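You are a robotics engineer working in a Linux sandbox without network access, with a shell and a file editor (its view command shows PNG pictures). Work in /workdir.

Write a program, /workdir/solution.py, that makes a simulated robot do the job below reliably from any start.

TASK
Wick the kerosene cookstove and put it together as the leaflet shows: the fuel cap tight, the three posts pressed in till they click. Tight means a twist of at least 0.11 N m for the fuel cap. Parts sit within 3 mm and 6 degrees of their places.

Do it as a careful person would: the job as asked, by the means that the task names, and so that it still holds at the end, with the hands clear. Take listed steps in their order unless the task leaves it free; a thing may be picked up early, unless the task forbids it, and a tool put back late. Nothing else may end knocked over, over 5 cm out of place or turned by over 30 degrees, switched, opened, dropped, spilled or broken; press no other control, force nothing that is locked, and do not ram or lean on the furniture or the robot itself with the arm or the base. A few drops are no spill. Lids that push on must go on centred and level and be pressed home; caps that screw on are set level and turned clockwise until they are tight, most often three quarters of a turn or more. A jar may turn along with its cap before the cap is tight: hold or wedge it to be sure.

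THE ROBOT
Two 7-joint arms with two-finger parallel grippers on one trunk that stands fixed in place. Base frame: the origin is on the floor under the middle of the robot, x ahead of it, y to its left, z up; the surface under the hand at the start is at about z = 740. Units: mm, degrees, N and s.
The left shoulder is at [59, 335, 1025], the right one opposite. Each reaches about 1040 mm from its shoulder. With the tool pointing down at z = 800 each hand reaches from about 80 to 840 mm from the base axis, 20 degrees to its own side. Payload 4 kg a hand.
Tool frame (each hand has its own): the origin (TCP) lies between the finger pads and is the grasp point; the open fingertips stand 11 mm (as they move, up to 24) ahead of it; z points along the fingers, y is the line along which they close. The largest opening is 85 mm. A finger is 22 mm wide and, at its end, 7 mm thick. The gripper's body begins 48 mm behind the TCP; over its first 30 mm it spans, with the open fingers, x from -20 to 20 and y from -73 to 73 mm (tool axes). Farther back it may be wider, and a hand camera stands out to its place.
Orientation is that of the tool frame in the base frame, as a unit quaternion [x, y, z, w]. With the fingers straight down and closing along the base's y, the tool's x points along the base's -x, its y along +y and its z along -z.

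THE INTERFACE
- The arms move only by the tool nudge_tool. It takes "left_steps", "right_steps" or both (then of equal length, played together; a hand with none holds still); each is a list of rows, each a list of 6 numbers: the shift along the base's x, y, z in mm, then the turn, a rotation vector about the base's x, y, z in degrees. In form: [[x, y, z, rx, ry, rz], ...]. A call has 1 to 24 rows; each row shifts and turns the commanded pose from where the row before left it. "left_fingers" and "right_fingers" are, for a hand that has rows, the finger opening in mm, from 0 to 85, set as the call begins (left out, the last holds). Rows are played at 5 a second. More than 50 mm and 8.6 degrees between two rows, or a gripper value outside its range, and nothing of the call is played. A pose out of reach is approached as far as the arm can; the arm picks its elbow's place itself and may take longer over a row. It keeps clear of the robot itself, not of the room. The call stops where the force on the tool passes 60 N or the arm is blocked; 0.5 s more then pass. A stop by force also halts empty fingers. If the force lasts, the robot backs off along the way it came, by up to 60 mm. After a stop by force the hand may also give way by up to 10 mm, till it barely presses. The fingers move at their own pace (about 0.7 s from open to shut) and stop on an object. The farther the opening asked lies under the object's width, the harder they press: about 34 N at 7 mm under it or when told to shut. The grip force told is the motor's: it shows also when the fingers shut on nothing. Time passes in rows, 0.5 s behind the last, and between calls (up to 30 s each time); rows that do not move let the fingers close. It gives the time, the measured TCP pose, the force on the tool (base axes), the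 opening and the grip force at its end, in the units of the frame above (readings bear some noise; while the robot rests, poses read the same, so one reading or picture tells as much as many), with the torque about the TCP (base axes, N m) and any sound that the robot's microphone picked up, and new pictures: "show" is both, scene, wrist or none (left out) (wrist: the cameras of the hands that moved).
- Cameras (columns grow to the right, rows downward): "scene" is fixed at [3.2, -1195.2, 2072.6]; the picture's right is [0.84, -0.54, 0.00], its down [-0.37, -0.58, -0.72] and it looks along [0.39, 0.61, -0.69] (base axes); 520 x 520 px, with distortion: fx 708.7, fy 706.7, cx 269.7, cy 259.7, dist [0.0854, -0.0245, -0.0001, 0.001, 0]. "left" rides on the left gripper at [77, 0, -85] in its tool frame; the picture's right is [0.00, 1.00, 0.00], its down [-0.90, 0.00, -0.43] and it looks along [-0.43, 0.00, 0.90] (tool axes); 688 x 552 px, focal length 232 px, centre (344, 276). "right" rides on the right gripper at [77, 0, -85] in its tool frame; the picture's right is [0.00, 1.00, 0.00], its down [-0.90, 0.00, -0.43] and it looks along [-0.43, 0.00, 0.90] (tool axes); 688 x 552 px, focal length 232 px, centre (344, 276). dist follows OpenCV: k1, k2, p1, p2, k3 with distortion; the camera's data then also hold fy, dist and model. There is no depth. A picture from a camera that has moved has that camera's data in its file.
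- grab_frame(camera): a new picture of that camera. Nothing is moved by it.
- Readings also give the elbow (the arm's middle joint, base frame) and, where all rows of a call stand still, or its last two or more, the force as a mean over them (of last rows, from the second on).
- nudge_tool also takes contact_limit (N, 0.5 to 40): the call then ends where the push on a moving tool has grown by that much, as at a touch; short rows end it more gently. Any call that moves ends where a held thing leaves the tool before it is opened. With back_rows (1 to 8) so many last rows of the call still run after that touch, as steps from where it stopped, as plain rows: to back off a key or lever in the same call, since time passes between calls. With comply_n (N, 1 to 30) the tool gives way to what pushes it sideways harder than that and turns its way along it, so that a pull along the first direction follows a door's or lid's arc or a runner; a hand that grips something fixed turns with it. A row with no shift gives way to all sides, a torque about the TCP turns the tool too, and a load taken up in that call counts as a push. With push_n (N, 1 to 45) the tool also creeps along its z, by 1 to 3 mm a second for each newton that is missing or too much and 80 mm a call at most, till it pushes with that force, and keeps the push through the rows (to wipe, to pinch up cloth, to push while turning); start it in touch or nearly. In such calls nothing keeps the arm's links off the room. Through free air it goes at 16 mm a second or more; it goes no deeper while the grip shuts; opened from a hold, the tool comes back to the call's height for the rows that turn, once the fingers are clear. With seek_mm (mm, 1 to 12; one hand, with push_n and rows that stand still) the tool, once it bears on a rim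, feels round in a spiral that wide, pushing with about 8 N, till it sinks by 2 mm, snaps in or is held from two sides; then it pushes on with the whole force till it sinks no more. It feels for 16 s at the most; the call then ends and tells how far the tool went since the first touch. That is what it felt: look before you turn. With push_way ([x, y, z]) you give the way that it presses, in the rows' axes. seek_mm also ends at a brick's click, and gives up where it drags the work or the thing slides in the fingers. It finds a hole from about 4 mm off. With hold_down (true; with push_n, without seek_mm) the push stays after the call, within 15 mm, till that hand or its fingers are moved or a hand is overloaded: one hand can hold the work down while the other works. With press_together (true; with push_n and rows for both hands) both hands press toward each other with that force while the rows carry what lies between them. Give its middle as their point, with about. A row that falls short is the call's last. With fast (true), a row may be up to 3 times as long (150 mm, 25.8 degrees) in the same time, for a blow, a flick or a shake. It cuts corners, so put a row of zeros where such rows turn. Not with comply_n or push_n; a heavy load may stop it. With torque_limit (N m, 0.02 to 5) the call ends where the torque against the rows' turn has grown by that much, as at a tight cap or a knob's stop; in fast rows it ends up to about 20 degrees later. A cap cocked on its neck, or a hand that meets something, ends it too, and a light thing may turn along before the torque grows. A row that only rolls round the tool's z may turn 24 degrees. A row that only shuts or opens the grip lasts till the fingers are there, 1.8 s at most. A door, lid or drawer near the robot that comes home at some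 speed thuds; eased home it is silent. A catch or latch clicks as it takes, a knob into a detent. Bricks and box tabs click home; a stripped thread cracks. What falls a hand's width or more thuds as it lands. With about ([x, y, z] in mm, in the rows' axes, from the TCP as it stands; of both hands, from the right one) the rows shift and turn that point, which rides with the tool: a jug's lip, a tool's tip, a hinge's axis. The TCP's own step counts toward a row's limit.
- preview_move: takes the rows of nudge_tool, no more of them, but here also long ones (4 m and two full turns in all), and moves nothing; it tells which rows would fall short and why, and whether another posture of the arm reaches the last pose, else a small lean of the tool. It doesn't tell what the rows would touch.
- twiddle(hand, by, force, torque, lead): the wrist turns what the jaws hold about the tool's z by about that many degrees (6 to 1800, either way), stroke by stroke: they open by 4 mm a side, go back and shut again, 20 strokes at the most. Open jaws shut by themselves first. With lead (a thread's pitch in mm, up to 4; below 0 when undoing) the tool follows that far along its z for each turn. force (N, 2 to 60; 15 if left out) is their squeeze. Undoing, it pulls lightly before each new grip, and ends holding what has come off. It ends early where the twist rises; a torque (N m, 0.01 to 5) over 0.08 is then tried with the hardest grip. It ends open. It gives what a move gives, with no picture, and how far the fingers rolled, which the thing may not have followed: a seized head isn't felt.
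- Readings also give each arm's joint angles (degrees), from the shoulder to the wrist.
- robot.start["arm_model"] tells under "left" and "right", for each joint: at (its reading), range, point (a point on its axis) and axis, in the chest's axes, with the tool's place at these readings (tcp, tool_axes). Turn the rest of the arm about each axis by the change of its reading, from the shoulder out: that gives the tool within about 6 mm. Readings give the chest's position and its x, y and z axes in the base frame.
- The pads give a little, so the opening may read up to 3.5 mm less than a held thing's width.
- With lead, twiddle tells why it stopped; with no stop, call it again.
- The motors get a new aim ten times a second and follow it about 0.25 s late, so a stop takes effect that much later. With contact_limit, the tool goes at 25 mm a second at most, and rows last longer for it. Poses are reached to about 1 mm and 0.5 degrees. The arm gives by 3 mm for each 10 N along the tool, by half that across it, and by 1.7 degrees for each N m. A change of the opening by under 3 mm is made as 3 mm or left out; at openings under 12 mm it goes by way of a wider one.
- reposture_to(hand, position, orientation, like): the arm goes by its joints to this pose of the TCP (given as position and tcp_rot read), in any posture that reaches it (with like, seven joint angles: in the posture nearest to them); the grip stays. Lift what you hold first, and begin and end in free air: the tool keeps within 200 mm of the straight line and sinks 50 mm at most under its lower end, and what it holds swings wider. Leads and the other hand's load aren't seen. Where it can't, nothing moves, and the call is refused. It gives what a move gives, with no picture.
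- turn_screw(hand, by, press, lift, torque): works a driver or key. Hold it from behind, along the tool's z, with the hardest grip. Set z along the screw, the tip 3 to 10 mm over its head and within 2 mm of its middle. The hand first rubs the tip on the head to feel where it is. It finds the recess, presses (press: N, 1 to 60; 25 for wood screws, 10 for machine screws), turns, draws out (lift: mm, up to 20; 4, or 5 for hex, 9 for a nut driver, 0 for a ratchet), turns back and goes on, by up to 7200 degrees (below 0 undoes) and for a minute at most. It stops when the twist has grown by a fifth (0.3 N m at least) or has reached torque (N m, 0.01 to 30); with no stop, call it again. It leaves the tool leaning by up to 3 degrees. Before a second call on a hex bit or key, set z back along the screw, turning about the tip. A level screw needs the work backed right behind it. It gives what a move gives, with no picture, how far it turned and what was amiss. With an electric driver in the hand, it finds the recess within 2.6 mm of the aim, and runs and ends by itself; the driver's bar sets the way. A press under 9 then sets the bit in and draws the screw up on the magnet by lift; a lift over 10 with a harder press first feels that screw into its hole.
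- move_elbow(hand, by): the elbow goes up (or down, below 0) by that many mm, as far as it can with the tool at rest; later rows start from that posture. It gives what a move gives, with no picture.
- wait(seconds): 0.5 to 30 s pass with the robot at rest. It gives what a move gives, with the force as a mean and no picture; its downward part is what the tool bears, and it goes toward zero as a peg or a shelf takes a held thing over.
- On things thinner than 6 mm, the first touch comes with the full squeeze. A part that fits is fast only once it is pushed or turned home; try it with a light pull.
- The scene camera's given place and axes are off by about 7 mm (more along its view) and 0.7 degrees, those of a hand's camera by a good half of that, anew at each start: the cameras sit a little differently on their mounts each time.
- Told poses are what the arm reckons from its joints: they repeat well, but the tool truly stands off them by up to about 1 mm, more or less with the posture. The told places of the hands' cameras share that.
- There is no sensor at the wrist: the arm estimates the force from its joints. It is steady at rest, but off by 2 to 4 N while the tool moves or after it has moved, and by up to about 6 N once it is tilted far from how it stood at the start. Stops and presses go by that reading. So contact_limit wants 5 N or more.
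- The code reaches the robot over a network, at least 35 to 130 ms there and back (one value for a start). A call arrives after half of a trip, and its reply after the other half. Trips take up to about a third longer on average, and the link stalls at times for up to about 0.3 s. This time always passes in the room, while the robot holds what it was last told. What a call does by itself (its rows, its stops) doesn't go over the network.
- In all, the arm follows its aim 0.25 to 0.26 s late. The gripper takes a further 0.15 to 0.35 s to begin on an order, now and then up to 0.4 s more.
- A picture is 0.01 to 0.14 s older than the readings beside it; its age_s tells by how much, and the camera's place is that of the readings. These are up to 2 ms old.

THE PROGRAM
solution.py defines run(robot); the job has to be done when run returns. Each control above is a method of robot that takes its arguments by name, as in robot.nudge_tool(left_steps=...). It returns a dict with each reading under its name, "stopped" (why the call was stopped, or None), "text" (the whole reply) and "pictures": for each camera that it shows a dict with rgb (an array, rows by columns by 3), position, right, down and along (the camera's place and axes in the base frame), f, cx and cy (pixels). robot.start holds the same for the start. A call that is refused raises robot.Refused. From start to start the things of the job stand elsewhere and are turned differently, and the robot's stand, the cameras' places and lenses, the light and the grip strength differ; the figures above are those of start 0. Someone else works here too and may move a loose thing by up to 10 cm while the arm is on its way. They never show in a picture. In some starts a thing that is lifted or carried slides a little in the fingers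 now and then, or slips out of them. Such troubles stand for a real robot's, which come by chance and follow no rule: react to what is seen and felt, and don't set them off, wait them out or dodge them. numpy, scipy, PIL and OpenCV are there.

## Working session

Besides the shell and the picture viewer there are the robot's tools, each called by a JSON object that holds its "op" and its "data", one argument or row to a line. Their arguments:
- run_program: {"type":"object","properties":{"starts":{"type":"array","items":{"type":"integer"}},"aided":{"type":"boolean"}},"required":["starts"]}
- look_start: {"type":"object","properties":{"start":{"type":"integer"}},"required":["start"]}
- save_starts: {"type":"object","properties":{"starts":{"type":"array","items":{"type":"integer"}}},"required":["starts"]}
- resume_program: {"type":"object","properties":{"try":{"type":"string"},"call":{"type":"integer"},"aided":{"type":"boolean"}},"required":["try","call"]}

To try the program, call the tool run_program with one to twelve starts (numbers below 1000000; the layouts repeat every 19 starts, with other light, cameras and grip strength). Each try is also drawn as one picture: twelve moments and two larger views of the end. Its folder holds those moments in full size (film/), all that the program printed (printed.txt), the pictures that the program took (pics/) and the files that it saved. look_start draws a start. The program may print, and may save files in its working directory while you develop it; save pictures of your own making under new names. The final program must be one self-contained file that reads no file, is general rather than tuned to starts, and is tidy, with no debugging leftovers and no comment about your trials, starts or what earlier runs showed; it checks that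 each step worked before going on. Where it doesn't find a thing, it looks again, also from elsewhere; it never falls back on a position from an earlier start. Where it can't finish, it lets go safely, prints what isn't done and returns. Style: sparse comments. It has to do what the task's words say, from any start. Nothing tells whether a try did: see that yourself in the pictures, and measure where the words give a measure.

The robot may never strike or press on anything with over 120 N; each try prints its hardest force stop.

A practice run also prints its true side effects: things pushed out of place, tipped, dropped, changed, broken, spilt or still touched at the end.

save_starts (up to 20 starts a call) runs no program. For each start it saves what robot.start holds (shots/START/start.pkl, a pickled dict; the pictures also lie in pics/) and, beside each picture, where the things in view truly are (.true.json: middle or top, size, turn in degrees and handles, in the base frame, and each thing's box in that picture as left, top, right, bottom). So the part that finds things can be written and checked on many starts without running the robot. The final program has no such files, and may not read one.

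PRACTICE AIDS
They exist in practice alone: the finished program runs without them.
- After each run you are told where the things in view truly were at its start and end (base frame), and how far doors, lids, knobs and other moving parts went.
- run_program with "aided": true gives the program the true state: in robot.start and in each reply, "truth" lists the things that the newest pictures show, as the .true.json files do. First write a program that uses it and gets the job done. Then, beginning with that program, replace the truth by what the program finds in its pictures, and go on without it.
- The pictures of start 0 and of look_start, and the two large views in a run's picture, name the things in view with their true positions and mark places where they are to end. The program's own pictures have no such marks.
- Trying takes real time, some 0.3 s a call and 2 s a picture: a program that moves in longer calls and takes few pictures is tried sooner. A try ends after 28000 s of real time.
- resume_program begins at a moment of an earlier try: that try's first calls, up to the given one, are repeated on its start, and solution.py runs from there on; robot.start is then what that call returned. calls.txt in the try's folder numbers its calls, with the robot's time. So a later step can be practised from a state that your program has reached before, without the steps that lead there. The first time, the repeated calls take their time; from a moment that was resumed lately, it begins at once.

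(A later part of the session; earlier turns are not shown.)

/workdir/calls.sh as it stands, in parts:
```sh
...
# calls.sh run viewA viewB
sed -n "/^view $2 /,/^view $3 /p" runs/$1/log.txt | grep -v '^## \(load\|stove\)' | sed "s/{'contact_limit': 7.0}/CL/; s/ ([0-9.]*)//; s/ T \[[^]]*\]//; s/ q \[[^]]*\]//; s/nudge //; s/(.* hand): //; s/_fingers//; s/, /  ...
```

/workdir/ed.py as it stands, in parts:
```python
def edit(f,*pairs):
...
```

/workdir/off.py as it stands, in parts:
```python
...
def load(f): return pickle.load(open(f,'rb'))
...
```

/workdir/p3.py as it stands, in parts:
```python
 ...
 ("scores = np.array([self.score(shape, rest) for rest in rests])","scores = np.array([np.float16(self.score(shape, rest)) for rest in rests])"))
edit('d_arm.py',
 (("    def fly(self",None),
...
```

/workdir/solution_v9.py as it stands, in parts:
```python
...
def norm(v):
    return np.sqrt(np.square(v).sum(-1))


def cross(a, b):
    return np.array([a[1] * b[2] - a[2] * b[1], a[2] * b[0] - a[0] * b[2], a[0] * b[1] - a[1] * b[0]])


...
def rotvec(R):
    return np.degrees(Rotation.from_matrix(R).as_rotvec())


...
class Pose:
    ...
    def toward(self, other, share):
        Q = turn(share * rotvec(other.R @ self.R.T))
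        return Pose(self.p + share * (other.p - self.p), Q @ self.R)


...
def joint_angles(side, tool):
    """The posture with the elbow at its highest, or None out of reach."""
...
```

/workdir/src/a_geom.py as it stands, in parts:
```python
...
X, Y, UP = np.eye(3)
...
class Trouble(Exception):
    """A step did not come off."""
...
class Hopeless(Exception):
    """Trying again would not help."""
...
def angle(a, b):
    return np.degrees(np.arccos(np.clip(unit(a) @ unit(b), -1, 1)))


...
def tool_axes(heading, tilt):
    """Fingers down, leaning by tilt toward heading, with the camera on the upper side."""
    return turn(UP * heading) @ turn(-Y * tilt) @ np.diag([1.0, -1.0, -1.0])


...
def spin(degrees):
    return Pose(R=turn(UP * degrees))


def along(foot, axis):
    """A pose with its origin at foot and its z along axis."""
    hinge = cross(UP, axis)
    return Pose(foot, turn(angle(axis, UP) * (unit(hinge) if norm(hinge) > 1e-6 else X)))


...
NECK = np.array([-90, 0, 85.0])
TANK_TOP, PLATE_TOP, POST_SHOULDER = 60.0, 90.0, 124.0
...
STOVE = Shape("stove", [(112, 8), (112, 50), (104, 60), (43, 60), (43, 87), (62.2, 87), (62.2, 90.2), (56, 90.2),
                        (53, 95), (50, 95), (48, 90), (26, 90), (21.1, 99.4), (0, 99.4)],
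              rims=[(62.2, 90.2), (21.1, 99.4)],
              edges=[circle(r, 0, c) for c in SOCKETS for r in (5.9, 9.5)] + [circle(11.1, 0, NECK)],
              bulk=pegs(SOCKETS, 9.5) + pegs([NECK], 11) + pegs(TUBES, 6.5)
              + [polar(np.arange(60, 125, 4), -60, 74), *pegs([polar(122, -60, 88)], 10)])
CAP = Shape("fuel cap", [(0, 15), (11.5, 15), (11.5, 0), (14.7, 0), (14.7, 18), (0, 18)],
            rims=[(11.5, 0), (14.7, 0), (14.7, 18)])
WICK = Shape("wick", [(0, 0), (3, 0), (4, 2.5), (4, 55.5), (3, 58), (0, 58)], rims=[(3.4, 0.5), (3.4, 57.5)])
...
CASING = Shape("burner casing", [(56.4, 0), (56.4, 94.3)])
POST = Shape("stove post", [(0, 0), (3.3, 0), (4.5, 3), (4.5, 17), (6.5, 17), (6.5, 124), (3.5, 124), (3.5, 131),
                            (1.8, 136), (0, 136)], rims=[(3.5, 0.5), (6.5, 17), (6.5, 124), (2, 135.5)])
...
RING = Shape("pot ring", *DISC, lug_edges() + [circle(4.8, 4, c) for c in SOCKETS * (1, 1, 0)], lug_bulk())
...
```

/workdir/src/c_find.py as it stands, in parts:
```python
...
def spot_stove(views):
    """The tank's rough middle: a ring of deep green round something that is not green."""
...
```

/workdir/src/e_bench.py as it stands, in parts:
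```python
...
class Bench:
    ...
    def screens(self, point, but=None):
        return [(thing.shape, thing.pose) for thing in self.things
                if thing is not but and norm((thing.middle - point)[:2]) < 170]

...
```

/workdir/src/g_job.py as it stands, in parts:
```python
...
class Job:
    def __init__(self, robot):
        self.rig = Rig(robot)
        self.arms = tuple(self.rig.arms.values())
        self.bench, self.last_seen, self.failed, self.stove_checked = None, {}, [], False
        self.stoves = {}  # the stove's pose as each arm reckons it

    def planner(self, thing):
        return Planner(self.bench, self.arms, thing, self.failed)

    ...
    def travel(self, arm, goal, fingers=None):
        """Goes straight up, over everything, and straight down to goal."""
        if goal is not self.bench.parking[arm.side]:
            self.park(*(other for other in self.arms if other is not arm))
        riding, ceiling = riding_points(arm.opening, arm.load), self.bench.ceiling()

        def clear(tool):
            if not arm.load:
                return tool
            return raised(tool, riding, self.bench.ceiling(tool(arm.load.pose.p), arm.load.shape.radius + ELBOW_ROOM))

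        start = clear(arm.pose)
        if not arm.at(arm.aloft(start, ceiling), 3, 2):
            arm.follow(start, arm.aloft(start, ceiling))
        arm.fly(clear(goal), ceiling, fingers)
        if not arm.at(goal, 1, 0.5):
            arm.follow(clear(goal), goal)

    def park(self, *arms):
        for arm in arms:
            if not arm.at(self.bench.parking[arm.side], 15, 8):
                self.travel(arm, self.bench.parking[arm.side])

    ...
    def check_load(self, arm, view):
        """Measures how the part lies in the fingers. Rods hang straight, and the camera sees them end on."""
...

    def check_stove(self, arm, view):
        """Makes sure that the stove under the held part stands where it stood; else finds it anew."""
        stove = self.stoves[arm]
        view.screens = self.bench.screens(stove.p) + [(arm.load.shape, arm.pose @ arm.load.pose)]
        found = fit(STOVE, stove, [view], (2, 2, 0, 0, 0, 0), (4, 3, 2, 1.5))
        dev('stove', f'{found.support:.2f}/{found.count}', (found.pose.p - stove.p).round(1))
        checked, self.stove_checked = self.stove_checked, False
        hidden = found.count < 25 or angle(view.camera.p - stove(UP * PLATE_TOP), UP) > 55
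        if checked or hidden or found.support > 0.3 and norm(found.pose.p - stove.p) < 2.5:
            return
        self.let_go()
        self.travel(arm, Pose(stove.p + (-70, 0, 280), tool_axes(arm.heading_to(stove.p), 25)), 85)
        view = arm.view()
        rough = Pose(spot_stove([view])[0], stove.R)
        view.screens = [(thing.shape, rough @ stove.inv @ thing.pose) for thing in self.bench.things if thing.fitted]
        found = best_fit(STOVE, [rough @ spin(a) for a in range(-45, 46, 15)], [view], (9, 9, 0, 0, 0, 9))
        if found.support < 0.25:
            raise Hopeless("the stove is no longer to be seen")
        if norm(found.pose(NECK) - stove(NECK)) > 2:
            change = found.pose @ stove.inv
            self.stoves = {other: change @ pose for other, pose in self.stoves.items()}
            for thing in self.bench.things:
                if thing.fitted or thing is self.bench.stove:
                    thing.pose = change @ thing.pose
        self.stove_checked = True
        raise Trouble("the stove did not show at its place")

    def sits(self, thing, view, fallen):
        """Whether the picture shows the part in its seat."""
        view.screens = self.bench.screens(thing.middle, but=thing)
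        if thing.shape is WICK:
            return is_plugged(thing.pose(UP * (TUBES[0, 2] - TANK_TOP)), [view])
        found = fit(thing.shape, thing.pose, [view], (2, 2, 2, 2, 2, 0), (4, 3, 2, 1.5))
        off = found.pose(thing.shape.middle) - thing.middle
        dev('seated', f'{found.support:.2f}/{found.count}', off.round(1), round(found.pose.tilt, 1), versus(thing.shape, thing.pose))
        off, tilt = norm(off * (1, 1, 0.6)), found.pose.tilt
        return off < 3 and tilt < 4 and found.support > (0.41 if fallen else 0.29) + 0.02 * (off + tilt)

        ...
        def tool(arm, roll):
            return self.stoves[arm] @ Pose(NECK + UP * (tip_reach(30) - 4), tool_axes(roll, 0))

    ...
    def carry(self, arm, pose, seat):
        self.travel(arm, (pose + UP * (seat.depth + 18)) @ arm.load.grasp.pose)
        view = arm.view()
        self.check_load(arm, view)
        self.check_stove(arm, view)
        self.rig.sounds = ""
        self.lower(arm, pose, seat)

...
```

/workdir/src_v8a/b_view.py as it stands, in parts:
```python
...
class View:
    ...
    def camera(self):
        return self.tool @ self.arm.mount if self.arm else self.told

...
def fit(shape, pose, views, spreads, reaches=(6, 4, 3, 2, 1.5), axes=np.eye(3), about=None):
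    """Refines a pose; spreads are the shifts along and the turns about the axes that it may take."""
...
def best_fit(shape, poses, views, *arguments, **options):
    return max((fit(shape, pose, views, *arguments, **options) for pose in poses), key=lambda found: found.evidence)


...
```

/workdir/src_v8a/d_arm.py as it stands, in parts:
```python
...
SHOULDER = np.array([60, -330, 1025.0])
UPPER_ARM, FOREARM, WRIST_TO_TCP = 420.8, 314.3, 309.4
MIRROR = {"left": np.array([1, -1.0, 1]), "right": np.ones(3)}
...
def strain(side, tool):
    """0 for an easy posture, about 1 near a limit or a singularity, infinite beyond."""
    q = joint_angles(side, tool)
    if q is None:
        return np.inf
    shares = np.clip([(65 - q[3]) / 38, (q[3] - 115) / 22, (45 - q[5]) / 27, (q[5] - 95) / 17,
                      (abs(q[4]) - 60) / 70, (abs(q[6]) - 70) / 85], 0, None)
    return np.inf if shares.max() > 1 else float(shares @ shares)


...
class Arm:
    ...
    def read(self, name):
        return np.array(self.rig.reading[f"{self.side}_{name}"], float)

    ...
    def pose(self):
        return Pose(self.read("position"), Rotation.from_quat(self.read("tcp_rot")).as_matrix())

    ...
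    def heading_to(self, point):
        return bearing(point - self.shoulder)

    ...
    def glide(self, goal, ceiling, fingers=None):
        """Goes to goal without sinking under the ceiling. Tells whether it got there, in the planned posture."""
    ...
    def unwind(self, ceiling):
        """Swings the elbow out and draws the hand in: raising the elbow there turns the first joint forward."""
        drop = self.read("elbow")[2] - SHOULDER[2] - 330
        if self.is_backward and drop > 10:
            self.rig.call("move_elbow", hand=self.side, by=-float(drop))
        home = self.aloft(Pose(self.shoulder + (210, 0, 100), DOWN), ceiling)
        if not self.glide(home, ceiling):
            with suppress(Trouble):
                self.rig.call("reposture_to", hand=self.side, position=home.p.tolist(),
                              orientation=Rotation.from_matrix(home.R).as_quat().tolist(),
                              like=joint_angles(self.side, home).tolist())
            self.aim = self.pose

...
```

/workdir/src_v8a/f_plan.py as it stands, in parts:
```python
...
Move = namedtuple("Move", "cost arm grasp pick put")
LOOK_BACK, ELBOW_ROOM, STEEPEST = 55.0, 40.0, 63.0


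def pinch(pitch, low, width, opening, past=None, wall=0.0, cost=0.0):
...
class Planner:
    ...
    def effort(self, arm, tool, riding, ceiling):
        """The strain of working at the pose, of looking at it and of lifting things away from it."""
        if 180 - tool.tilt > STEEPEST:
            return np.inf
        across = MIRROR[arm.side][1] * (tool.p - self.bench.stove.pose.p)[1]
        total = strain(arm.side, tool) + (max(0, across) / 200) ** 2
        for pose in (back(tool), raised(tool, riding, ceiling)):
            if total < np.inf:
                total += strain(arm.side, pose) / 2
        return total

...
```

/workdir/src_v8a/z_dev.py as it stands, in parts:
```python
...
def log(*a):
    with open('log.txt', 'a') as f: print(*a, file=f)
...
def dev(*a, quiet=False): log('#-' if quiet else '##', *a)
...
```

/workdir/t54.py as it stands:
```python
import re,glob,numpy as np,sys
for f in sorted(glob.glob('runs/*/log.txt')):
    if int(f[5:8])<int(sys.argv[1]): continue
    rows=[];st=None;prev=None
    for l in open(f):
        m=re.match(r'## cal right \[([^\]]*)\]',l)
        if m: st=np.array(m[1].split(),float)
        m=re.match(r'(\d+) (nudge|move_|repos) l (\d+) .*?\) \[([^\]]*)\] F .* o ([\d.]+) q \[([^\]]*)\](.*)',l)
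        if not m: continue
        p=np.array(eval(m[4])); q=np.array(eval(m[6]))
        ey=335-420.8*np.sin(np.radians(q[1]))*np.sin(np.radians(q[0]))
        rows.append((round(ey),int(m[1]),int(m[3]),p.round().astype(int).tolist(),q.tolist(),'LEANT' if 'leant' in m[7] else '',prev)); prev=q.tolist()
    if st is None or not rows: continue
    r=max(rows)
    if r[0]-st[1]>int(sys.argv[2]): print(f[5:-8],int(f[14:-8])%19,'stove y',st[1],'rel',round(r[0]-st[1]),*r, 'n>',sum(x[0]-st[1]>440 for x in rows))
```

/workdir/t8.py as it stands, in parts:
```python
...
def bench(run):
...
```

```bash
cd /workdir; cat > t56.py <<'E'
import pickle,numpy as np
from scipy.spatial.transform import Rotation as Rot
import solution_v9 as S
M=pickle.load(open('shots/0/start.pkl','rb'))['arm_model']['left']
def fk(q):
    P=np.array(M['point']+[M['tcp']],float)+(0,0,1024.8); A=np.array(M['axis'],float); R=np.array(M['tool_axes']).T
    for i in range(7):
        r=Rot.from_rotvec(A[i]/np.linalg.norm(A[i])*np.radians(q[i]-M['at'][i])).as_matrix()
        P[i+1:]=(P[i+1:]-P[i])@r.T+P[i]; A[i+1:]=A[i+1:]@r.T; R=r@R
    J=np.r_[np.cross(A,P[7]-P[:7]).T/1000,A.T]
    return S.Pose(P[7],R),J,P[3]
def go(q,poses,W=np.ones(7)):
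    q=np.array(q,float)
    for g in poses:
        for k in range(8):
            T,J,e=fk(q); err=np.r_[(g.p-T.p)/1000,np.radians(S.rotvec(g.R@T.R.T))]
            q+=np.degrees(W*(np.linalg.pinv(J*W)@err))*0.6
    return q
def line(a,b,n=10): return [a.toward(b,s) for s in np.arange(1,n+1)/n]
if __name__=='__main__':
  for a,b in (([30,53,-8,42,8,68,-6],[-21,37,-38,90,-3,46,67]),([34,57,-7,39,11,55,-11],[-20,38,-41,88,1,46,61]),([7,51,-35,59,15,50,27],[-30,43,-53,89,11,48,58]),([29,47,-14,44,24,72,-41],[-18,50,-53,78,16,43,39]),([11,57,-27,39,26,72,-14],[-41,48,-60,86,22,49,45]),([37,37,6,61,7,63,-35],[-35,33,-35,98,-12,48,88])):
    print(a,b,go(a,line(fk(a)[0],fk(b)[0])).round(),S.joint_angles('left',fk(a)[0]).round(),S.joint_angles('left',fk(b)[0]).round())
E
python t56.py; grep -v "^#- aim" runs/039_start14/log.txt | grep -E "^[0-9]+ (nudge l ([5-9]|[1-9][0-9])|move_ l)" | grep -v contact | sed -E "s/ F .* o / o /; s/\([0-9.]*\) //" | cut -c1-130 | sed -n 8,50p
```

```text
[30, 53, -8, 42, 8, 68, -6] [-21, 37, -38, 90, -3, 46, 67] [-22.  38. -40.  90.  -1.  46.  65.] [33. 53.  0. 42.  1. 68. -3.] [  2.  31.   0.  91. -33.  52.  90.]
[34, 57, -7, 39, 11, 55, -11] [-20, 38, -41, 88, 1, 46, 61] [-21.  39. -44.  88.   4.  46.  59.] [36. 57.  0. 39.  4. 55. -8.] [  5.  31.   0.  89. -32.  52.  87.]
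[7, 51, -35, 59, 15, 50, 27] [-30, 43, -53, 89, 11, 48, 58] [-30.  43. -53.  89.  11.  48.  58.] [ 22.  47.   0.  60. -21.  51.  47.] [  0.  32.   0.  90. -34.  54.  93.]
[29, 47, -14, 44, 24, 72, -41] [-18, 50, -53, 78, 16, 43, 39] [-19.  51. -54.  78.  18.  43.  38.] [ 34.  46.   0.  44.  12.  70. -36.] [  9.  39.   0.  79. -40.  49.  78.]
[11, 57, -27, 39, 26, 72, -14] [-41, 48, -60, 86, 22, 49, 45] [-41.  47. -59.  86.  21.  49.  46.] [19. 55.  0. 40.  1. 70. -5.] [ -9.  34.   0.  87. -34.  53.  88.]
[37, 37, 6, 61, 7, 63, -35] [-35, 33, -35, 98, -12, 48, 88] [-36.  34. -37.  98. -10.  48.  87.] [ 34.  37.   0.  61.  12.  63. -38.] [-12.  28.   0.  99. -35.  55. 107.]
22 nudge l 6 {'left_fingers': 85.0} t 36.1 [474.0, 92.0, 1050.4] o 85.2 q [34, 15, 0, 88, 8, 64, -37] 
24 nudge l 6  t 38.7 [469.6, 290.0, 1099.7] o 85.2 q [14, 4, 8, 92, 0, 70, -5] 
85 nudge l 8 {'left_fingers': 24.0} t 148.1 [516.1, 88.1, 927.0] o 24.0 q [52, 29, 13, 98, 28, 46, -89] 
93 nudge l 6  t 158.8 [538.2, 98.5, 981.3] o 8.1 q [49, 26, 12, 91, 25, 54, -82] 
94 nudge l 15  t 162.3 [696.0, -76.6, 980.3] o 8.1 q [16, 52, -28, 48, 10, 58, 27] 
95 move_ l 0 {'by': 300} t 163.5 [695.6, -76.8, 981.1] o 8.1 q [18, 51, -23, 48, 4, 58, 29] ['left hand out of reach, approached a
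105 nudge l 15 {'left_fingers': 24.0} t 179.5 [563.2, 84.8, 940.3] o 23.7 q [56, 33, 25, 90, 15, 47, -74] 
113 nudge l 5  t 189.8 [586.2, 98.0, 980.2] o 8.1 q [52, 32, 25, 84, 14, 53, -69] 
114 nudge l 10  t 192.5 [666.3, -140.9, 980.9] o 8.1 q [38, 48, -2, 51, 7, 53, -12] 
123 nudge l 9 {'left_fingers': 24.0} t 208.1 [540.5, 169.1, 938.9] o 23.7 q [-8, 31, -29, 91, 2, 52, 57] 
129 nudge l 6  t 217.8 [545.0, 155.8, 979.5] o 8.1 q [-7, 29, -29, 86, 1, 59, 56] 
130 nudge l 7  t 220.5 [669.7, -69.1, 980.4] o 8.1 q [30, 52, -8, 38, 8, 74, -6] 
139 nudge l 8 {'left_fingers': 24.0} t 235.8 [586.2, 174.5, 938.7] o 23.7 q [-21, 37, -38, 90, -3, 46, 67] ['the left upper arm le
140 move_ l 0 {'by': 300} t 237.3 [586.2, 174.4, 938.7] o 23.7 q [-10, 33, -19, 90, -19, 48, 80] ['left hand out of reach, approac
148 nudge l 6  t 247.2 [592.1, 159.0, 981.0] o 8.1 q [-8, 31, -18, 84, -19, 55, 77] ['stops so far: 1']
149 nudge l 10  t 250.7 [640.9, -131.6, 980.5] o 8.1 q [51, 46, 18, 55, -1, 53, -25] ['stops so far: 1']
160 nudge l 10 {'left_fingers': 24.0} t 267.5 [532.3, 185.0, 938.0] o 23.7 q [51, 30, 39, 94, -6, 53, -59] ['stops so far: 1']
161 move_ l 0 {'by': 300} t 268.6 [532.0, 184.6, 938.8] o 23.7 q [47, 29, 32, 94, -2, 53, -63] ['left hand out of reach, approache
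169 nudge l 6  t 278.4 [542.7, 195.2, 981.5] o 8.1 q [45, 26, 32, 89, 0, 60, -61] ['stops so far: 1']
170 nudge l 12  t 281.4 [644.4, -81.0, 979.2] o 8.1 q [37, 49, 5, 43, -3, 72, -3] ['stops so far: 1']
181 nudge l 12 {'left_fingers': 24.0} t 297.6 [579.2, 185.1, 938.4] o 24.3 q [42, 34, 31, 85, -4, 56, -59] ['stops so far: 1']
188 nudge l 5  t 307.3 [589.8, 195.5, 979.4] o 8.1 q [40, 32, 31, 81, -3, 62, -58] ['stops so far: 1']
189 nudge l 9  t 309.8 [571.3, 182.3, 980.0] o 8.1 q [23, 23, 11, 92, -6, 50, 6] ['stops so far: 1']
204 nudge l 5 {'left_fingers': 21.0} t 344.3 [511.8, 123.6, 922.9] o 20.7 q [35, 31, 18, 87, -10, 61, -34] ['stops so far: 1']
210 nudge l 5  t 353.1 [514.4, 123.1, 937.7] o 8.1 q [36, 31, 18, 85, -10, 65, -35] ['stops so far: 1']
211 nudge l 16  t 356.9 [479.9, 344.4, 938.7] o 7.5 q [-4, 21, -3, 100, 1, 57, 90] ['stops so far: 1']
212 nudge l 5  t 359.3 [479.5, 343.3, 814.5] o 7.5 q [-4, 33, -3, 109, 2, 37, 89] ['stops so far: 1']
220 nudge l 7 {'left_fingers': 24.0} t 374.1 [478.5, 240.3, 937.3] o 23.7 q [38, 39, 4, 87, 33, 83, 41] ['stops so far: 1']
221 nudge l 5  t 375.7 [477.9, 240.9, 804.7] o 23.7 q [38, 52, 4, 91, 34, 69, 32] ['stops so far: 1']
227 nudge l 5  t 383.4 [475.6, 283.6, 939.4] o 8.1 q [35, 36, 4, 94, 36, 78, 42] ['stops so far: 1']
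228 nudge l 13  t 386.6 [599.3, 76.7, 971.6] o 8.1 q [-8, 49, -26, 65, -25, 73, 103] ['stops so far: 1']
229 move_ l 0 {'by': 300} t 387.8 [599.5, 77.0, 971.2] o 8.1 q [-5, 48, -20, 65, -30, 75, 106] ['left hand out of reach, approache
238 nudge l 7 {'left_fingers': 24.0} t 402.2 [588.7, 73.7, 938.9] o 24.3 q [19, 36, 0, 76, -15, 59, 62] ['stops so far: 1']
244 nudge l 5  t 410.5 [593.1, 60.3, 980.6] o 8.1 q [20, 35, 0, 70, -14, 66, 59] ['stops so far: 1']
245 nudge l 10  t 413.1 [568.3, 203.0, 980.9] o 8.1 q [29, 22, 21, 94, -11, 50, 10] ['stops so far: 1']
258 nudge l 12 {'left_fingers': 24.0} t 429.6 [573.4, 181.3, 925.6] o 24.3 q [6, 32, -1, 87, -15, 54, 75] ['stops so far: 1']
265 nudge l 5  t 439.0 [579.7, 167.2, 979.9] o 8.1 q [8, 30, -1, 80, -14, 64, 70] ['stops so far: 1']
266 nudge l 9  t 441.4 [556.9, 168.5, 980.4] o 8.1 q [30, 22, 17, 93, -9, 50, 8] ['stops so far: 1']
279 nudge l 12 {'left_fingers': 24.0} t 458.7 [560.8, 158.3, 925.6] o 24.9 q [7, 31, -5, 89, -13, 53, 70] ['stops so far: 1']
286 nudge l 5  t 468.4 [565.4, 145.6, 980.1] o 8.1 q [9, 29, -4, 82, -12, 62, 67] ['stops so far: 1']
287 nudge l 9  t 470.8 [577.2, 192.0, 988.6] o 8.1 q [24, 23, 13, 90, -7, 52, 6] ['stops so far: 1']
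300 nudge l 22 {'left_fingers': 70.0} t 504.2 [605.5, 83.6, 950.9] o 69.9 q [44, 63, 3, 36, 38, 104, 103] ['stops so far: 1']
301 nudge l 5  t 505.8 [604.9, 84.3, 829.0] o 69.9 q [43, 70, 2, 43, 36, 94, 94] ['stops so far: 1']
```

```bash
cd /workdir; cat > t57.py <<'E'
import re,glob,numpy as np
from t56 import *
D=[]
for f in sorted(glob.glob('runs/*/log.txt')):
    if int(f[5:8])<30: continue
    for l in open(f):
        m=re.match(r'(\d+) (nudge) l (\d+) .*?\) \[([^\]]*)\] F .* o ([\d.]+) q \[([^\]]*)\](.*)',l)
        if not m or int(m[3])<5 or 'contact' in l: continue
        q=np.array(eval(m[6]))
        if abs(q[0])>75: continue
        T,J,e=fk(q); qi=S.joint_angles('left',T)
        if qi is None or abs(qi[6]-q[6])>80: continue
        D.append((e[1],330-420.8*np.sin(np.radians(qi[1]))*np.sin(np.radians(qi[0])),qi[6],qi[3],qi[4]))
D=np.array(D); print(len(D))
for name,A in (('q6',np.c_[np.ones(len(D)),D[:,2]]),('q6,q4',np.c_[np.ones(len(D)),D[:,2],D[:,4]])):
    c=np.linalg.lstsq(A,D[:,0]-D[:,1],rcond=None)[0]; r=D[:,0]-D[:,1]-A@c; print(name,c.round(2),r.std().round(1),np.percentile(r,[1,10,90,99]).round())
for lo in range(-120,120,30):
    k=(D[:,2]>=lo)&(D[:,2]<lo+30)
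    if k.sum(): print(lo,k.sum(),np.percentile(D[k,0]-D[k,1],[5,50,95]).round())
E
python t57.py
```

```text
1925
q6 [10.2   0.46] 26.8 [-59. -30.  37.  75.]
q6,q4 [10.25  0.42 -0.2 ] 26.6 [-58. -30.  37.  75.]
-120 21 [-86. -52.  -6.]
-90 291 [-71. -31.  36.]
-60 181 [-37.   6.  52.]
-30 448 [-30.   5.  48.]
0 620 [-15.   8.  62.]
30 97 [-6. 26. 68.]
60 216 [ 6. 40. 95.]
90 39 [  2.  72. 115.]
```

```bash
cd /workdir; cp -r src src_v9; python - <<'E'
from ed import edit
edit('d_arm.py',
('''    """0 for an easy posture, about 1 near a limit or a singularity, infinite beyond."""''',
 '''    """0 for an easy posture, about 1 near a limit, a singularity or the stretch at which it sags, infinite beyond."""'''),
('''    shares = np.clip([(65 - q[3]) / 38, (q[3] - 115) / 22, (45 - q[5]) / 27, (q[5] - 95) / 17,
                      (abs(q[4]) - 60) / 70, (abs(q[6]) - 70) / 85], 0, None)
    return np.inf if shares.max() > 1 else float(shares @ shares)
''','''    stretch = norm((tool.p * MIRROR[side] - SHOULDER)[:2])
    shares = np.clip([(65 - q[3]) / 38, (q[3] - 115) / 22, (45 - q[5]) / 27, (q[5] - 95) / 17,
                      (abs(q[4]) - 60) / 70, (abs(q[6]) - 70) / 85, (stretch - 820) / 70], 0, None)
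    return np.inf if shares.max() > 1 else float(shares @ shares)


def left_elbow_y(tool):
    """How far to the left the elbow may come: the arm shares the tool's roll among its joints, which swings it out."""
    q = joint_angles("left", tool)
    return 0.8 * q[6] - SHOULDER[1] - UPPER_ARM * np.sin(np.radians(q[:2])).prod()
'''),
("        if not self.glide(home, ceiling):\n","        if not self.glide(home, ceiling) and not self.load:\n"))
edit('f_plan.py',
("LOOK_BACK, ELBOW_ROOM, STEEPEST = 55.0, 40.0, 63.0\n","LOOK_BACK, ELBOW_ROOM, STEEPEST = 55.0, 40.0, 63.0\nWALL_SIDE = 440.0  # farther to the left of the stove, the elbow nears the wall\n"),
('''        across = MIRROR[arm.side][1] * (tool.p - self.bench.stove.pose.p)[1]
        total = strain(arm.side, tool) + (max(0, across) / 200) ** 2
''','''        stove_y = self.bench.stove.pose.p[1]
        total = strain(arm.side, tool) + (max(0, MIRROR[arm.side][1] * (tool.p[1] - stove_y)) / 200) ** 2
        if arm.side == "left" and total < np.inf:
            total += (max(0, left_elbow_y(tool) - stove_y - WALL_SIDE) / 45) ** 2
'''))
s=open('src/g_job.py').read()
a=s.index("    def check_stove(self, arm, view):"); b=s.index("    def sits(self")
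s=s[:a]+'''    def stove_shows(self, arm, view):
        """Whether the stove under the held part seems to stand where it stood."""
        stove = self.stoves[arm]
        view.screens = self.bench.screens(stove.p) + [(arm.load.shape, arm.pose @ arm.load.pose)]
        found = fit(STOVE, stove, [view], (2, 2, 0, 0, 0, 0), (4, 3, 2, 1.5))
        dev('stove', f'{found.support:.2f}/{found.count}', (found.pose.p - stove.p).round(1))
        if found.count < 25 or angle(view.camera.p - stove(UP * PLATE_TOP), UP) > 55:
            return True
        return norm(found.pose.p - stove.p) < 2.5 if found.support > 0.3 else found.evidence > -3

    def check_stove(self, arm):
        """Finds the stove anew with an empty hand; if it has moved, all that is fitted has moved along."""
        stove = self.stoves[arm]
        self.travel(arm, Pose(stove.p + (-70, 0, 280), tool_axes(arm.heading_to(stove.p), 25)), 85)
        view = arm.view()
        rough = Pose(spot_stove([view])[0], stove.R)
        view.screens = [(thing.shape, rough @ stove.inv @ thing.pose) for thing in self.bench.things if thing.fitted]
        found = best_fit(STOVE, [rough @ spin(a) for a in range(-45, 46, 15)], [view], (9, 9, 0, 0, 0, 9))
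        dev('stove anew', f'{found.support:.2f}/{found.count}', (found.pose(NECK) - stove(NECK)).round(1))
        if found.support < 0.25:
            raise Hopeless("the stove is no longer to be seen")
        if norm(found.pose(NECK) - stove(NECK)) > 3:
            change = found.pose @ stove.inv
            self.stoves = {other: change @ pose for other, pose in self.stoves.items()}
            for thing in self.bench.things:
                if thing.fitted or thing is self.bench.stove:
                    thing.pose = change @ thing.pose
            raise Trouble("the stove has moved")

'''+s[b:]
open('src/g_job.py','w').write(s)
edit('g_job.py',
("self.bench, self.last_seen, self.failed, self.stove_checked = None, {}, [], False","self.bench, self.last_seen, self.failed = None, {}, []"),
('''        self.travel(arm, (pose + UP * (seat.depth + 18)) @ arm.load.grasp.pose)
        view = arm.view()
        self.check_load(arm, view)
        self.check_stove(arm, view)
''','''        above = (pose + UP * (seat.depth + 18)) @ arm.load.grasp.pose
        self.travel(arm, above)
        view = arm.view()
        self.check_load(arm, view)
        if not self.stove_shows(arm, view):
            self.check_stove(self.other(arm))
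            self.travel(arm, above)
            self.check_load(arm, arm.view())
'''),
("            self.park(*(other for other in self.arms if other is not arm))\n","            self.park(self.other(arm))\n"),
('''    def planner(self, thing):''','''    def other(self, arm):
        return self.arms[arm is self.arms[0]]

    def planner(self, thing):'''))
E
cat > x_alarm.py <<'E'


_shows = Job.stove_shows; _ONCE = {CAP, WICK, CASING, POST, RING}
def _alarm(self, arm, view):
    if arm.load.shape in _ONCE:
        _ONCE.remove(arm.load.shape); dev('ALARM'); return False
    return _shows(self, arm, view)
Job.stove_shows = _alarm
E
./build.sh x_alarm.py; grep -n "def spot_stove" -A22 src/*.py; grep -n "def best_fit" -A8 src/*.py
```

```text
1912 solution.py
src/c_find.py:5:def spot_stove(views):
src/c_find.py-6-    """The tank's rough middle: a ring of deep green round something that is not green."""
src/c_find.py-7-    cell = 5
src/c_find.py-8-    places = grid((250, -550, BOARD_Z + TANK_TOP), (1050, 550, BOARD_Z + TANK_TOP), cell)[:, :, 0]
src/c_find.py-9-    radius = norm(grid((-160, -160), (160, 160), cell))
src/c_find.py-10-    zones = [((radius > a) & (radius < b)).astype(np.float32) for a, b in ((72, 106), (-1, 45), (135, 160))]
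src/c_find.py-11-    score = 0
src/c_find.py-12-    for view in views:
src/c_find.py-13-        uv = view.project(places)
src/c_find.py-14-        seen, tones = sample(view.free, uv), sample(view.tones, uv)
src/c_find.py-15-        green = -tones[..., 0] - 2 * np.maximum(tones[..., 1] - 0.05, 0)
src/c_find.py-16-        if seen.any():
src/c_find.py-17-            green = np.clip((green - np.median(green[seen > 0.5]) - 0.12) / 0.2, 0, 1) * seen
src/c_find.py-18-            ring, middle, around = (cv2.filter2D(green, -1, zone / zone.sum()) for zone in zones)
src/c_find.py-19-            score = score + (ring - 0.5 * middle - around) / len(views)
src/c_find.py-20-    best = np.unravel_index(np.argmax(score), score.shape)
src/c_find.py-21-    return places[best] - UP * TANK_TOP, score[best]
src/c_find.py-22-
src/c_find.py-23-
src/c_find.py-24-def fit_stove(middle, views):
src/c_find.py-25-    """The stove's pose near middle, turned whichever way fits best."""
src/c_find.py-26-    tries = [Pose(middle) @ spin(yaw) for yaw in range(0, 360, 15)]
src/c_find.py-27-    return best_fit(STOVE, tries, views, (9, 9, 6, 0, 0, 9), (7, 5, 3, 2, 1.5))
src/b_view.py:177:def best_fit(shape, poses, views, *arguments, **options):
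src/b_view.py-178-    return max((fit(shape, pose, views, *arguments, **options) for pose in poses), key=lambda found: found.evidence)
src/b_view.py-179-
src/b_view.py-180-
src/b_view.py-181-def calibrate(arm, stove, views):
src/b_view.py-182-    """Corrects the camera's mount from several views of the stove. Gives the stove's pose."""
src/b_view.py-183-    shifts = grid((-12, -12, 0), (12, 12, 0), 6).reshape(-1, 3)
src/b_view.py-184-    seems = [best_fit(STOVE, [stove + s for s in shifts], [view], (6, 6, 6, 0, 0, 0), (4, 3, 2, 1.5)).pose.p - stove.p
src/b_view.py-185-             for view in views]
```

{"op": "run_program", "data": {
  "starts": [228,86],
  "aided": true
}}

```text
start 228: the program ran to its end; ended at 820 s after 494 calls; force stops 0; side effects: none; picture: runs/048_start228/film.png
truly, at the start (base frame, mm): cotton wick middle [595.0, 105.0, 781.0], turned -90.0 degrees; cotton wick middle [595.0, 153.0, 781.0], turned -90.0 degrees; cotton wick middle [595.0, 201.0, 781.0], turned -90.0 degrees; cotton wick middle [595.0, 249.0, 781.0], turned -90.0 degrees; cotton wick middle [547.0, 105.0, 781.0], turned -90.0 degrees; cotton wick middle [547.0, 153.0, 781.0], turned -90.0 degrees; cotton wick middle [547.0, 201.0, 781.0], turned -90.0 degrees; cotton wick middle [547.0, 249.0, 781.0], turned -90.0 degrees; narrow flame sleeve middle [497.0, -213.0, 782.0], turned -106.0 degrees; flame spreader middle [659.0, -239.0, 764.0], turned -8.0 degrees; wide flame sleeve middle [760.0, -450.0, 793.0], turned 65.0 degrees; burner casing middle [778.0, -255.0, 799.0], turned -90.0 degrees; pot ring middle [715.0, 209.0, 764.0], turned -89.0 degrees; fuel cap middle [591.0, -420.0, 761.0], turned -116.0 degrees; stove post middle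 [565.0, -220.0, 820.0], turned -90.0 degrees; stove post middle [565.0, -280.0, 820.0], turned -90.0 degrees
truly, at the end (base frame, mm): flame spreader middle [663.0, -14.0, 917.0], turned -52.0 degrees; wide flame sleeve middle [664.0, -13.0, 883.0], turned 82.0 degrees; burner casing middle [664.0, -13.0, 889.0], turned -58.0 degrees; pot ring middle [500.0, -82.0, 782.0], turned -141.0 degrees; fuel cap middle [576.0, 9.0, 834.0], turned -11.0 degrees; stove post middle [744.0, -33.0, 881.0], turned -146.0 degrees; stove post middle [640.0, 67.0, 881.0], turned -69.0 degrees; stove post middle [605.0, -73.0, 881.0], turned -135.0 degrees; kerosene stove tank middle [663.0, -13.0, 801.0], turned -104.0 degrees; wick parts board middle [680.0, -60.0, 757.0], turned -90.0 degrees; kerosene stove leaflet middle [944.0, -60.0, 873.0], turned -90.0 degrees
Stopped: the stove is no longer to be seen. Not done: pot ring.
The hands are not parked: the pot ring slipped out of the hand.

start 86: the program ran to its end; ended at 897 s after 491 calls; force stops 0; side effects: ks case on the floor; picture: runs/048_start86/film.png
truly, at the start (base frame, mm): cotton wick middle [645.0, 55.0, 781.0], turned -90.0 degrees; cotton wick middle [645.0, 103.0, 781.0], turned -90.0 degrees; cotton wick middle [645.0, 151.0, 781.0], turned -90.0 degrees; cotton wick middle [645.0, 199.0, 781.0], turned -90.0 degrees; cotton wick middle [597.0, 55.0, 781.0], turned -90.0 degrees; cotton wick middle [597.0, 103.0, 781.0], turned -90.0 degrees; cotton wick middle [597.0, 151.0, 781.0], turned -90.0 degrees; cotton wick middle [597.0, 199.0, 781.0], turned -90.0 degrees; narrow flame sleeve middle [684.0, -298.0, 787.0], turned -170.0 degrees; flame spreader middle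 [556.0, -160.0, 760.0], turned 92.0 degrees; wide flame sleeve middle [791.0, -490.0, 793.0], turned 6.0 degrees; burner casing middle [828.0, -305.0, 799.0], turned -90.0 degrees; pot ring middle [785.0, 150.0, 764.0], turned -90.0 degrees; fuel cap middle [651.0, -499.0, 761.0], turned 107.0 degrees; stove post middle [615.0, -270.0, 820.0], turned -90.0 degrees; stove post middle [615.0, -330.0, 820.0], turned -90.0 degrees
truly, at the end (base frame, mm): narrow flame sleeve middle [725.0, -110.0, 877.0], turned -155.0 degrees; flame spreader middle [726.0, -111.0, 917.0], turned -177.0 degrees; wide flame sleeve middle [725.0, -110.0, 883.0], turned 39.0 degrees; pot ring middle [785.0, 150.0, 764.0], turned -90.0 degrees; fuel cap middle [635.0, -110.0, 834.0], turned -72.0 degrees; stove post middle [615.0, -270.0, 820.0], turned -90.0 degrees; stove post middle [615.0, -330.0, 820.0], turned -90.0 degrees; stove post middle [615.0, -390.0, 820.0], turned -90.0 degrees
the wick slipped out of the hand; trying again
the burner casing slipped out of the hand; trying again
Stopped: the burner casing is not to be found. Not done: burner casing, stove post, stove post, stove post, pot ring.
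```

```bash
cd /workdir; for s in 228 86; do echo == $s; grep -E "ALARM|stove anew|## stove|leant|blocked|left the tool" runs/048_start$s/log.txt | cut -c1-260; done; echo; awk '/plan pot ring/{f=1} f' runs/048_start228/log.txt | grep -v "^#- aim" | sed -E "s/\([0-9.]*\) //" | cut -c1-250 | tail -42; python t54.py 48 400
```

```text
== 228
## ALARM
## stove anew 0.67/201 [-0.  -0.6  0. ]
## ALARM
## stove anew 0.70/184 [ 0.3 -0.3  0. ]
## stove 0.80/142 [ 0.  -0.2  0. ]
## stove 0.76/121 [-0.1 -0.6  0. ]
## stove 0.79/96 [-0.  -0.1  0. ]
## stove 0.74/146 [ 0.2 -0.8  0. ]
## stove 0.81/138 [-0.1 -0.2  0. ]
## stove 0.77/172 [ 0.1 -0.4  0. ]
## stove 0.77/138 [ 0.6 -0.2  0. ]
## stove 0.75/110 [-0.2 -0.3  0. ]
## stove 0.77/101 [ 0.  -0.4  0. ]
## stove 0.70/142 [0.7 0.3 0. ]
## ALARM
## stove anew 0.57/112 [-0.2 -0.8  0. ]
## ALARM
## stove anew 0.40/52 [ 0.7 -1.   0. ]
## stove 0.50/40 [ 0.  -0.2  0. ]
## stove 0.52/39 [-0.3 -0.4  0. ]
## ALARM
## stove anew 0.19/24 [ 1.2 -2.7  0. ]
492 nudge l 1  t 816.6 (1.3) [766.6, -339.2, 934.2] F [-0.1, 1.4, -3.2] T [-0.08, -0.19, -0.05] o 6.8 q [49, 72, 11, 28, 13, 21, -65] ['stops so far: 1', 'stopped in row 1 (left hand): the arm was blocked; the commanded pose is now the measured one']
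493 nudge l 24  t 817.6 (1.2) [753.6, -325.9, 832.3] F [0.6, 1.1, -1.2] T [0.03, 0.14, -0.08] o 6.8 q [49, 78, 11, 28, 12, 23, -64] ['stops so far: 2', 'stopped in row 2 (left hand): the arm was blocked; the commanded pose is now the measured one']
494 nudge l 22  t 820.3 (11.0) [546.2, -42.5, 967.0] F [1.2, -0.4, 1.9] T [0.18, 0.1, 0.05] o 0.0 q [35, 26, -5, 96, 12, 26, -49] ['stops so far: 2', 'stopped in row 10 (left hand): the held thing left the tool; the commanded pose is now the measured one']
== 86
## ALARM
## stove anew 0.72/201 [-0.   0.8  0. ]
## ALARM
## stove anew 0.77/184 [-0.1  0.2  0. ]
## stove 0.83/127 [-0.1 -0.6  0. ]
## stove 0.81/118 [ 0.3 -0.1  0. ]
## stove 0.82/152 [-0.1 -0.3  0. ]
## stove 0.86/149 [-0.5  0.2  0. ]
## stove 0.85/125 [-0.1  0.1  0. ]
## stove 0.87/154 [0.1 0.1 0. ]
292 nudge l 19  t 488.4 (2.6) [656.9, 84.8, 980.8] F [-1.4, 1.0, -1.7] T [-0.15, -0.09, -0.15] o 0.0 q [28, 40, 3, 62, 7, 65, -28] ['heard: thud', 'stopped in row 8 (left hand): the held thing left the tool; the commanded pose is now the measured one']
## stove 0.82/147 [-0.   0.1  0. ]
## stove 0.80/113 [-0.1 -0.1  0. ]
## stove 0.72/119 [-0.2  0.3  0. ]
## stove 0.72/106 [-0.5 -0.1  0. ]
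## ALARM
## stove anew 0.61/114 [ 0.3 -0.1  0. ]
431 nudge r 15  t 740.3 (1.4) [531.4, -451.1, 1089.0] F [-1.0, 1.3, 1.3] T [-0.12, -0.2, -0.05] o 0.0 q [-28, 17, -8, 80, -9, 73, 40] ['heard: thud', 'stopped in row 5 (right hand): the held thing left the tool; the commanded pose is now the measured one']

## plan pot ring ('left', 1.4, 34) [715.1 208.6 752. ] ax[0. 0. 1.] yaw0.5
468 nudge r 13  t 770.4 [469.8, -559.1, 1100.2] F [-3.4, -0.6, 1.6] T [0.03, -0.33, -0.02] o 21.6 q [-47, 15, -18, 81, -1, 74, 30] 
469 nudge l 10 {'left_fingers': 26.0} t 773.0 [721.0, 219.1, 987.2] F [-0.4, 1.1, 1.1] T [-0.16, -0.11, -0.04] o 26.4 q [33, 50, 24, 49, 15, 75, -82] 
470 nudge l 5  t 774.6 [720.7, 218.9, 829.4] F [-1.4, 1.5, 1.1] T [-0.21, -0.22, -0.27] o 26.4 q [35, 60, 25, 61, 15, 57, -91] 
view 74 left
## again pot ring 0.67 [0.1 0.2 0. ] err[ 0.2 -0.3  0. ] tilt 0.0/0
472 nudge l 1  t 775.6 [722.7, 222.9, 821.9] F [-0.7, 1.0, 1.5] T [-0.18, -0.02, -0.16] o 26.4 q [34, 60, 24, 61, 14, 56, -91] 
473 nudge l 1  t 776.5 [723.4, 223.7, 823.0] F [-0.3, 0.8, 1.0] T [-0.07, -0.18, -0.14] o 26.4 q [34, 60, 24, 61, 14, 56, -90] 
474 nudge l 1  t 777.3 [723.5, 223.7, 822.9] F [-0.4, 0.8, 1.0] T [-0.06, -0.18, -0.15] o 26.4 q [34, 60, 24, 61, 14, 56, -90] 
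475 nudge l 12 {'contact_limit': 7.0} t 780.3 [737.2, 246.3, 782.2] F [-0.6, -0.8, 2.3] T [-0.05, -0.18, 0.03] o 26.4 q [32, 64, 24, 61, 14, 52, -91] 
476 nudge l 1  t 781.1 [736.6, 245.0, 784.0] F [0.0, -0.7, 1.6] T [0.01, -0.09, 0.01] o 26.4 q [32, 64, 24, 61, 14, 52, -91] 
477 nudge l 1  t 781.9 [736.4, 246.7, 783.9] F [-0.1, -1.0, 1.9] T [-0.01, -0.06, 0.07] o 26.4 q [32, 64, 24, 61, 14, 52, -91] 
478 nudge l 1 {'left_fingers': 0.0} t 783.4 [736.1, 246.3, 783.5] F [-0.9, -0.7, 2.7] T [-0.18, 0.16, 0.13] o 6.8 q [32, 64, 24, 61, 14, 52, -91] 
479 nudge l 7  t 785.5 [735.6, 245.8, 1004.9] F [-0.6, 0.7, -3.1] T [0.19, -0.27, -0.1] o 6.8 q [30, 51, 25, 46, 14, 76, -78] 
480 nudge l 20  t 790.2 [695.9, -95.6, 1004.2] F [2.0, -1.0, -2.0] T [0.09, 0.3, -0.06] o 6.8 q [17, 48, -23, 52, 0, 51, 31] 
481 nudge l 2  t 791.2 [696.2, -96.1, 997.9] F [2.0, -1.6, -3.3] T [0.08, 0.18, -0.01] o 6.8 q [17, 48, -22, 53, 0, 50, 31] 
view 75 left
## load pot ring nominal err[ 0.7 -0.1 -0.5] tilt 0.3/1
##   fit 0.59/70 err[ 0.6  0.4 -0.5] tilt 1.3/1
## ALARM
483 nudge l 2  t 793.7 [695.9, -95.8, 1006.7] F [1.0, -0.6, -4.4] T [-0.13, 0.05, -0.03] o 6.8 q [17, 48, -22, 52, 0, 52, 31] 
484 nudge l 14  t 797.3 [469.8, 341.3, 1101.0] F [1.5, 0.7, -2.9] T [-0.05, -0.05, 0.12] o 6.8 q [-6, 4, -5, 92, 0, 70, 1] 
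485 nudge l 2  t 798.3 [470.2, 341.2, 1099.7] F [1.4, 0.5, -2.8] T [-0.06, 0.01, 0.13] o 6.8 q [-6, 5, -5, 92, 0, 70, 1] 
486 nudge r 14 {'right_fingers': 85.0} t 802.5 [603.4, -61.7, 1031.0] F [-2.8, -1.8, -0.2] T [0.21, -0.2, -0.08] o 85.2 q [8, 27, -28, 82, 20, 49, -17] 
487 nudge r 2  t 804.3 [604.0, -59.1, 1032.1] F [-1.9, -2.4, -1.1] T [0.26, -0.25, 0.07] o 85.2 q [9, 27, -28, 81, 21, 49, -18] 
view 76 right
## stove anew 0.19/24 [ 1.2 -2.7  0. ]
489 nudge r 14  t 808.9 [469.2, -557.9, 1099.0] F [-2.7, 0.2, 0.1] T [-0.11, -0.39, -0.11] o 85.2 q [-48, 15, -20, 81, 0, 73, 29] 
490 nudge r 2  t 810.6 [469.4, -559.2, 1099.8] F [-2.8, 0.9, 0.1] T [-0.09, -0.41, -0.13] o 85.2 q [-48, 15, -19, 81, 0, 74, 29] 
491 nudge l 20  t 815.3 [768.3, -343.3, 1061.6] F [-0.5, -0.3, -2.5] T [0.18, -0.06, 0.32] o 6.8 q [49, 65, 11, 28, 14, 21, -66] 
492 nudge l 1  t 816.6 [766.6, -339.2, 934.2] F [-0.1, 1.4, -3.2] T [-0.08, -0.19, -0.05] o 6.8 q [49, 72, 11, 28, 13, 21, -65] ['stops so far: 1', 'stopped in row 1 (left hand): the arm was blocked; the commanded pose is now the measured one']
493 nudge l 24  t 817.6 [753.6, -325.9, 832.3] F [0.6, 1.1, -1.2] T [0.03, 0.14, -0.08] o 6.8 q [49, 78, 11, 28, 12, 23, -64] ['stops so far: 2', 'stopped in row 2 (left hand): the arm was blocked; the commanded pose is now the measured one']
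494 nudge l 22  t 820.3 [546.2, -42.5, 967.0] F [1.2, -0.4, 1.9] T [0.18, 0.1, 0.05] o 0.0 q [35, 26, -5, 96, 12, 26, -49] ['stops so far: 2', 'stopped in row 10 (left hand): the held thing left the tool; the commanded pose is now the measured one']
048_start228 0 stove y -59.6 rel 456 396 240 1 [543, 217, 865] [-14, 37, -28, 98, 4, 42, 64]  [-14, 36, -28, 98, 3, 43, 64] n> 6
048_start86 10 stove y -110.1 rel 458 348 447 5 [526, 290, 1030] [-8, 13, -17, 97, 7, 54, -11]  [-3, 31, -14, 71, 11, 56, -11] n> 13
```

```bash
cd /workdir; awk '/plan burner casing/{f=1} f' runs/048_start86/log.txt | grep -v "^#- aim" | sed -E "s/\([0-9.]*\) //" | cut -c1-280 | head -32
```

```text
## plan burner casing ('right', 1.2, 32) [ 828.6 -304.9  752. ] ax[0. 0. 1.] yaw0.0
414 nudge r 12 {'right_fingers': 20.0} t 711.4 [761.7, -290.8, 981.6] F [0.6, 0.9, 1.8] T [-0.19, 0.21, 0.03] o 20.0 q [-20, 46, -27, 62, -5, 53, 51] 
415 move_ r 0 {'by': 300} t 712.5 [761.6, -291.3, 979.9] F [0.8, 0.7, 3.2] T [0.02, 0.37, 0.04] o 20.0 q [-17, 45, -22, 62, -10, 53, 54] ['right hand out of reach, approached as far as the arm can: row 1']
416 nudge r 3  t 713.7 [761.6, -292.1, 907.4] F [0.1, -0.2, 0.3] T [0.14, 0.23, -0.19] o 20.0 q [-18, 49, -22, 68, -11, 43, 58] 
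view 70 right
## again burner casing 0.65 [ 0.6 -0.9  0. ] err[ 1.3 -0.8  0.1] tilt 0.0/0
418 nudge r 1  t 714.7 [765.0, -289.6, 900.4] F [-0.2, -0.4, 1.3] T [-0.01, 0.3, -0.01] o 20.0 q [-18, 50, -22, 68, -11, 43, 58] 
419 nudge r 12 {'contact_limit': 7.0} t 717.7 [782.8, -271.3, 860.7] F [1.6, -0.6, 1.4] T [0.08, 0.33, 0.27] o 20.0 q [-15, 55, -21, 65, -10, 40, 57] 
420 nudge r 1 {'right_fingers': 0.0} t 719.0 [782.9, -271.4, 860.6] F [1.4, -0.2, 1.5] T [0.17, 0.45, 0.29] o 4.4 q [-15, 55, -21, 65, -10, 40, 57] 
421 nudge r 6  t 720.9 [783.4, -270.8, 1064.1] F [0.3, 1.1, 1.5] T [-0.17, 0.32, 0.05] o 4.4 q [-12, 46, -19, 43, -9, 69, 47] 
422 nudge r 6  t 722.7 [670.9, -90.3, 1064.2] F [0.2, -1.6, 0.8] T [0.08, 0.29, -0.09] o 4.4 q [-2, 35, -25, 66, -9, 58, 48] 
423 nudge r 2  t 723.7 [671.5, -89.3, 1050.8] F [-1.2, 2.9, -0.8] T [-0.14, -0.03, -0.19] o 4.4 q [-2, 35, -25, 67, -9, 56, 48] 
view 71 right
## load burner casing nominal err[ 1.3  0.2 -1.3] tilt 0.1/1
##   fit 0.74/76 err[ 1.2 -0.6  0.7] tilt 0.9/1
## ALARM
425 nudge r 2  t 725.6 [671.2, -89.5, 1062.9] F [0.9, 0.1, -0.6] T [-0.09, 0.25, 0.01] o 4.4 q [-2, 35, -25, 66, -9, 58, 48] 
426 nudge r 15  t 729.2 [470.3, -610.0, 1099.9] F [-0.1, -1.1, 0.5] T [0.2, 0.22, -0.04] o 4.0 q [-39, 18, 0, 75, -7, 76, 40] 
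427 nudge l 12 {'left_fingers': 85.0} t 733.0 [656.1, -109.7, 1032.0] F [-0.8, 0.7, -2.9] T [-0.22, -0.24, -0.01] o 85.2 q [29, 46, -19, 47, 18, 63, -11] 
view 72 left
## stove anew 0.61/114 [ 0.3 -0.1  0. ]
429 nudge l 12  t 737.2 [469.6, 288.8, 1099.8] F [0.6, 1.3, -0.9] T [-0.15, 0.09, 0.01] o 85.2 q [-5, 5, -13, 92, 3, 70, -8] 
430 nudge l 2  t 739.0 [470.1, 290.2, 1100.0] F [0.8, -1.0, -3.2] T [0.22, -0.07, 0.01] o 85.2 q [-5, 5, -13, 92, 2, 70, -8] 
431 nudge r 15  t 740.3 [531.4, -451.1, 1089.0] F [-1.0, 1.3, 1.3] T [-0.12, -0.2, -0.05] o 0.0 q [-28, 17, -8, 80, -9, 73, 40] ['heard: thud', 'stopped in row 5 (right hand): the held thing left the tool; the commanded pose is now the measured one']
432 nudge r 4 {'right_fingers': 85.0} t 741.8 [555.0, -397.7, 1029.3] F [0.8, 0.0, -1.1] T [0.13, 0.08, 0.1] o 85.2 q [-15, 13, -6, 99, -2, 46, 11] ['heard: thud, thud, thud']
433 nudge r 1 {'right_fingers': 85.0} t 742.6 [554.2, -398.8, 1030.7] F [-0.3, 0.2, -0.2] T [-0.01, 0.04, -0.13] o 85.2 q [-14, 15, -6, 93, 0, 53, 9] 
view 73 right
435 nudge r 3 {'right_fingers': 85.0} t 744.0 [447.7, -398.3, 1030.4] F [-0.7, 0.3, 0.8] T [0.02, 0.02, 0.09] o 85.2 q [-17, 4, -5, 105, -2, 57, 12] 
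view 74 right
437 nudge r 3 {'right_fingers': 85.0} t 746.1 [448.6, -503.0, 1030.4] F [-2.1, 1.4, 0.7] T [-0.22, -0.23, -0.16] o 85.2 q [-27, 9, 0, 100, -6, 59, 31] 
view 75 right
439 nudge r 3 {'right_fingers': 85.0} t 748.2 [554.7, -504.5, 1029.8] F [0.9, 0.4, 0.6] T [-0.11, 0.31, 0.07] o 85.2 q [-23, 19, 0, 88, -7, 57, 26] 
```

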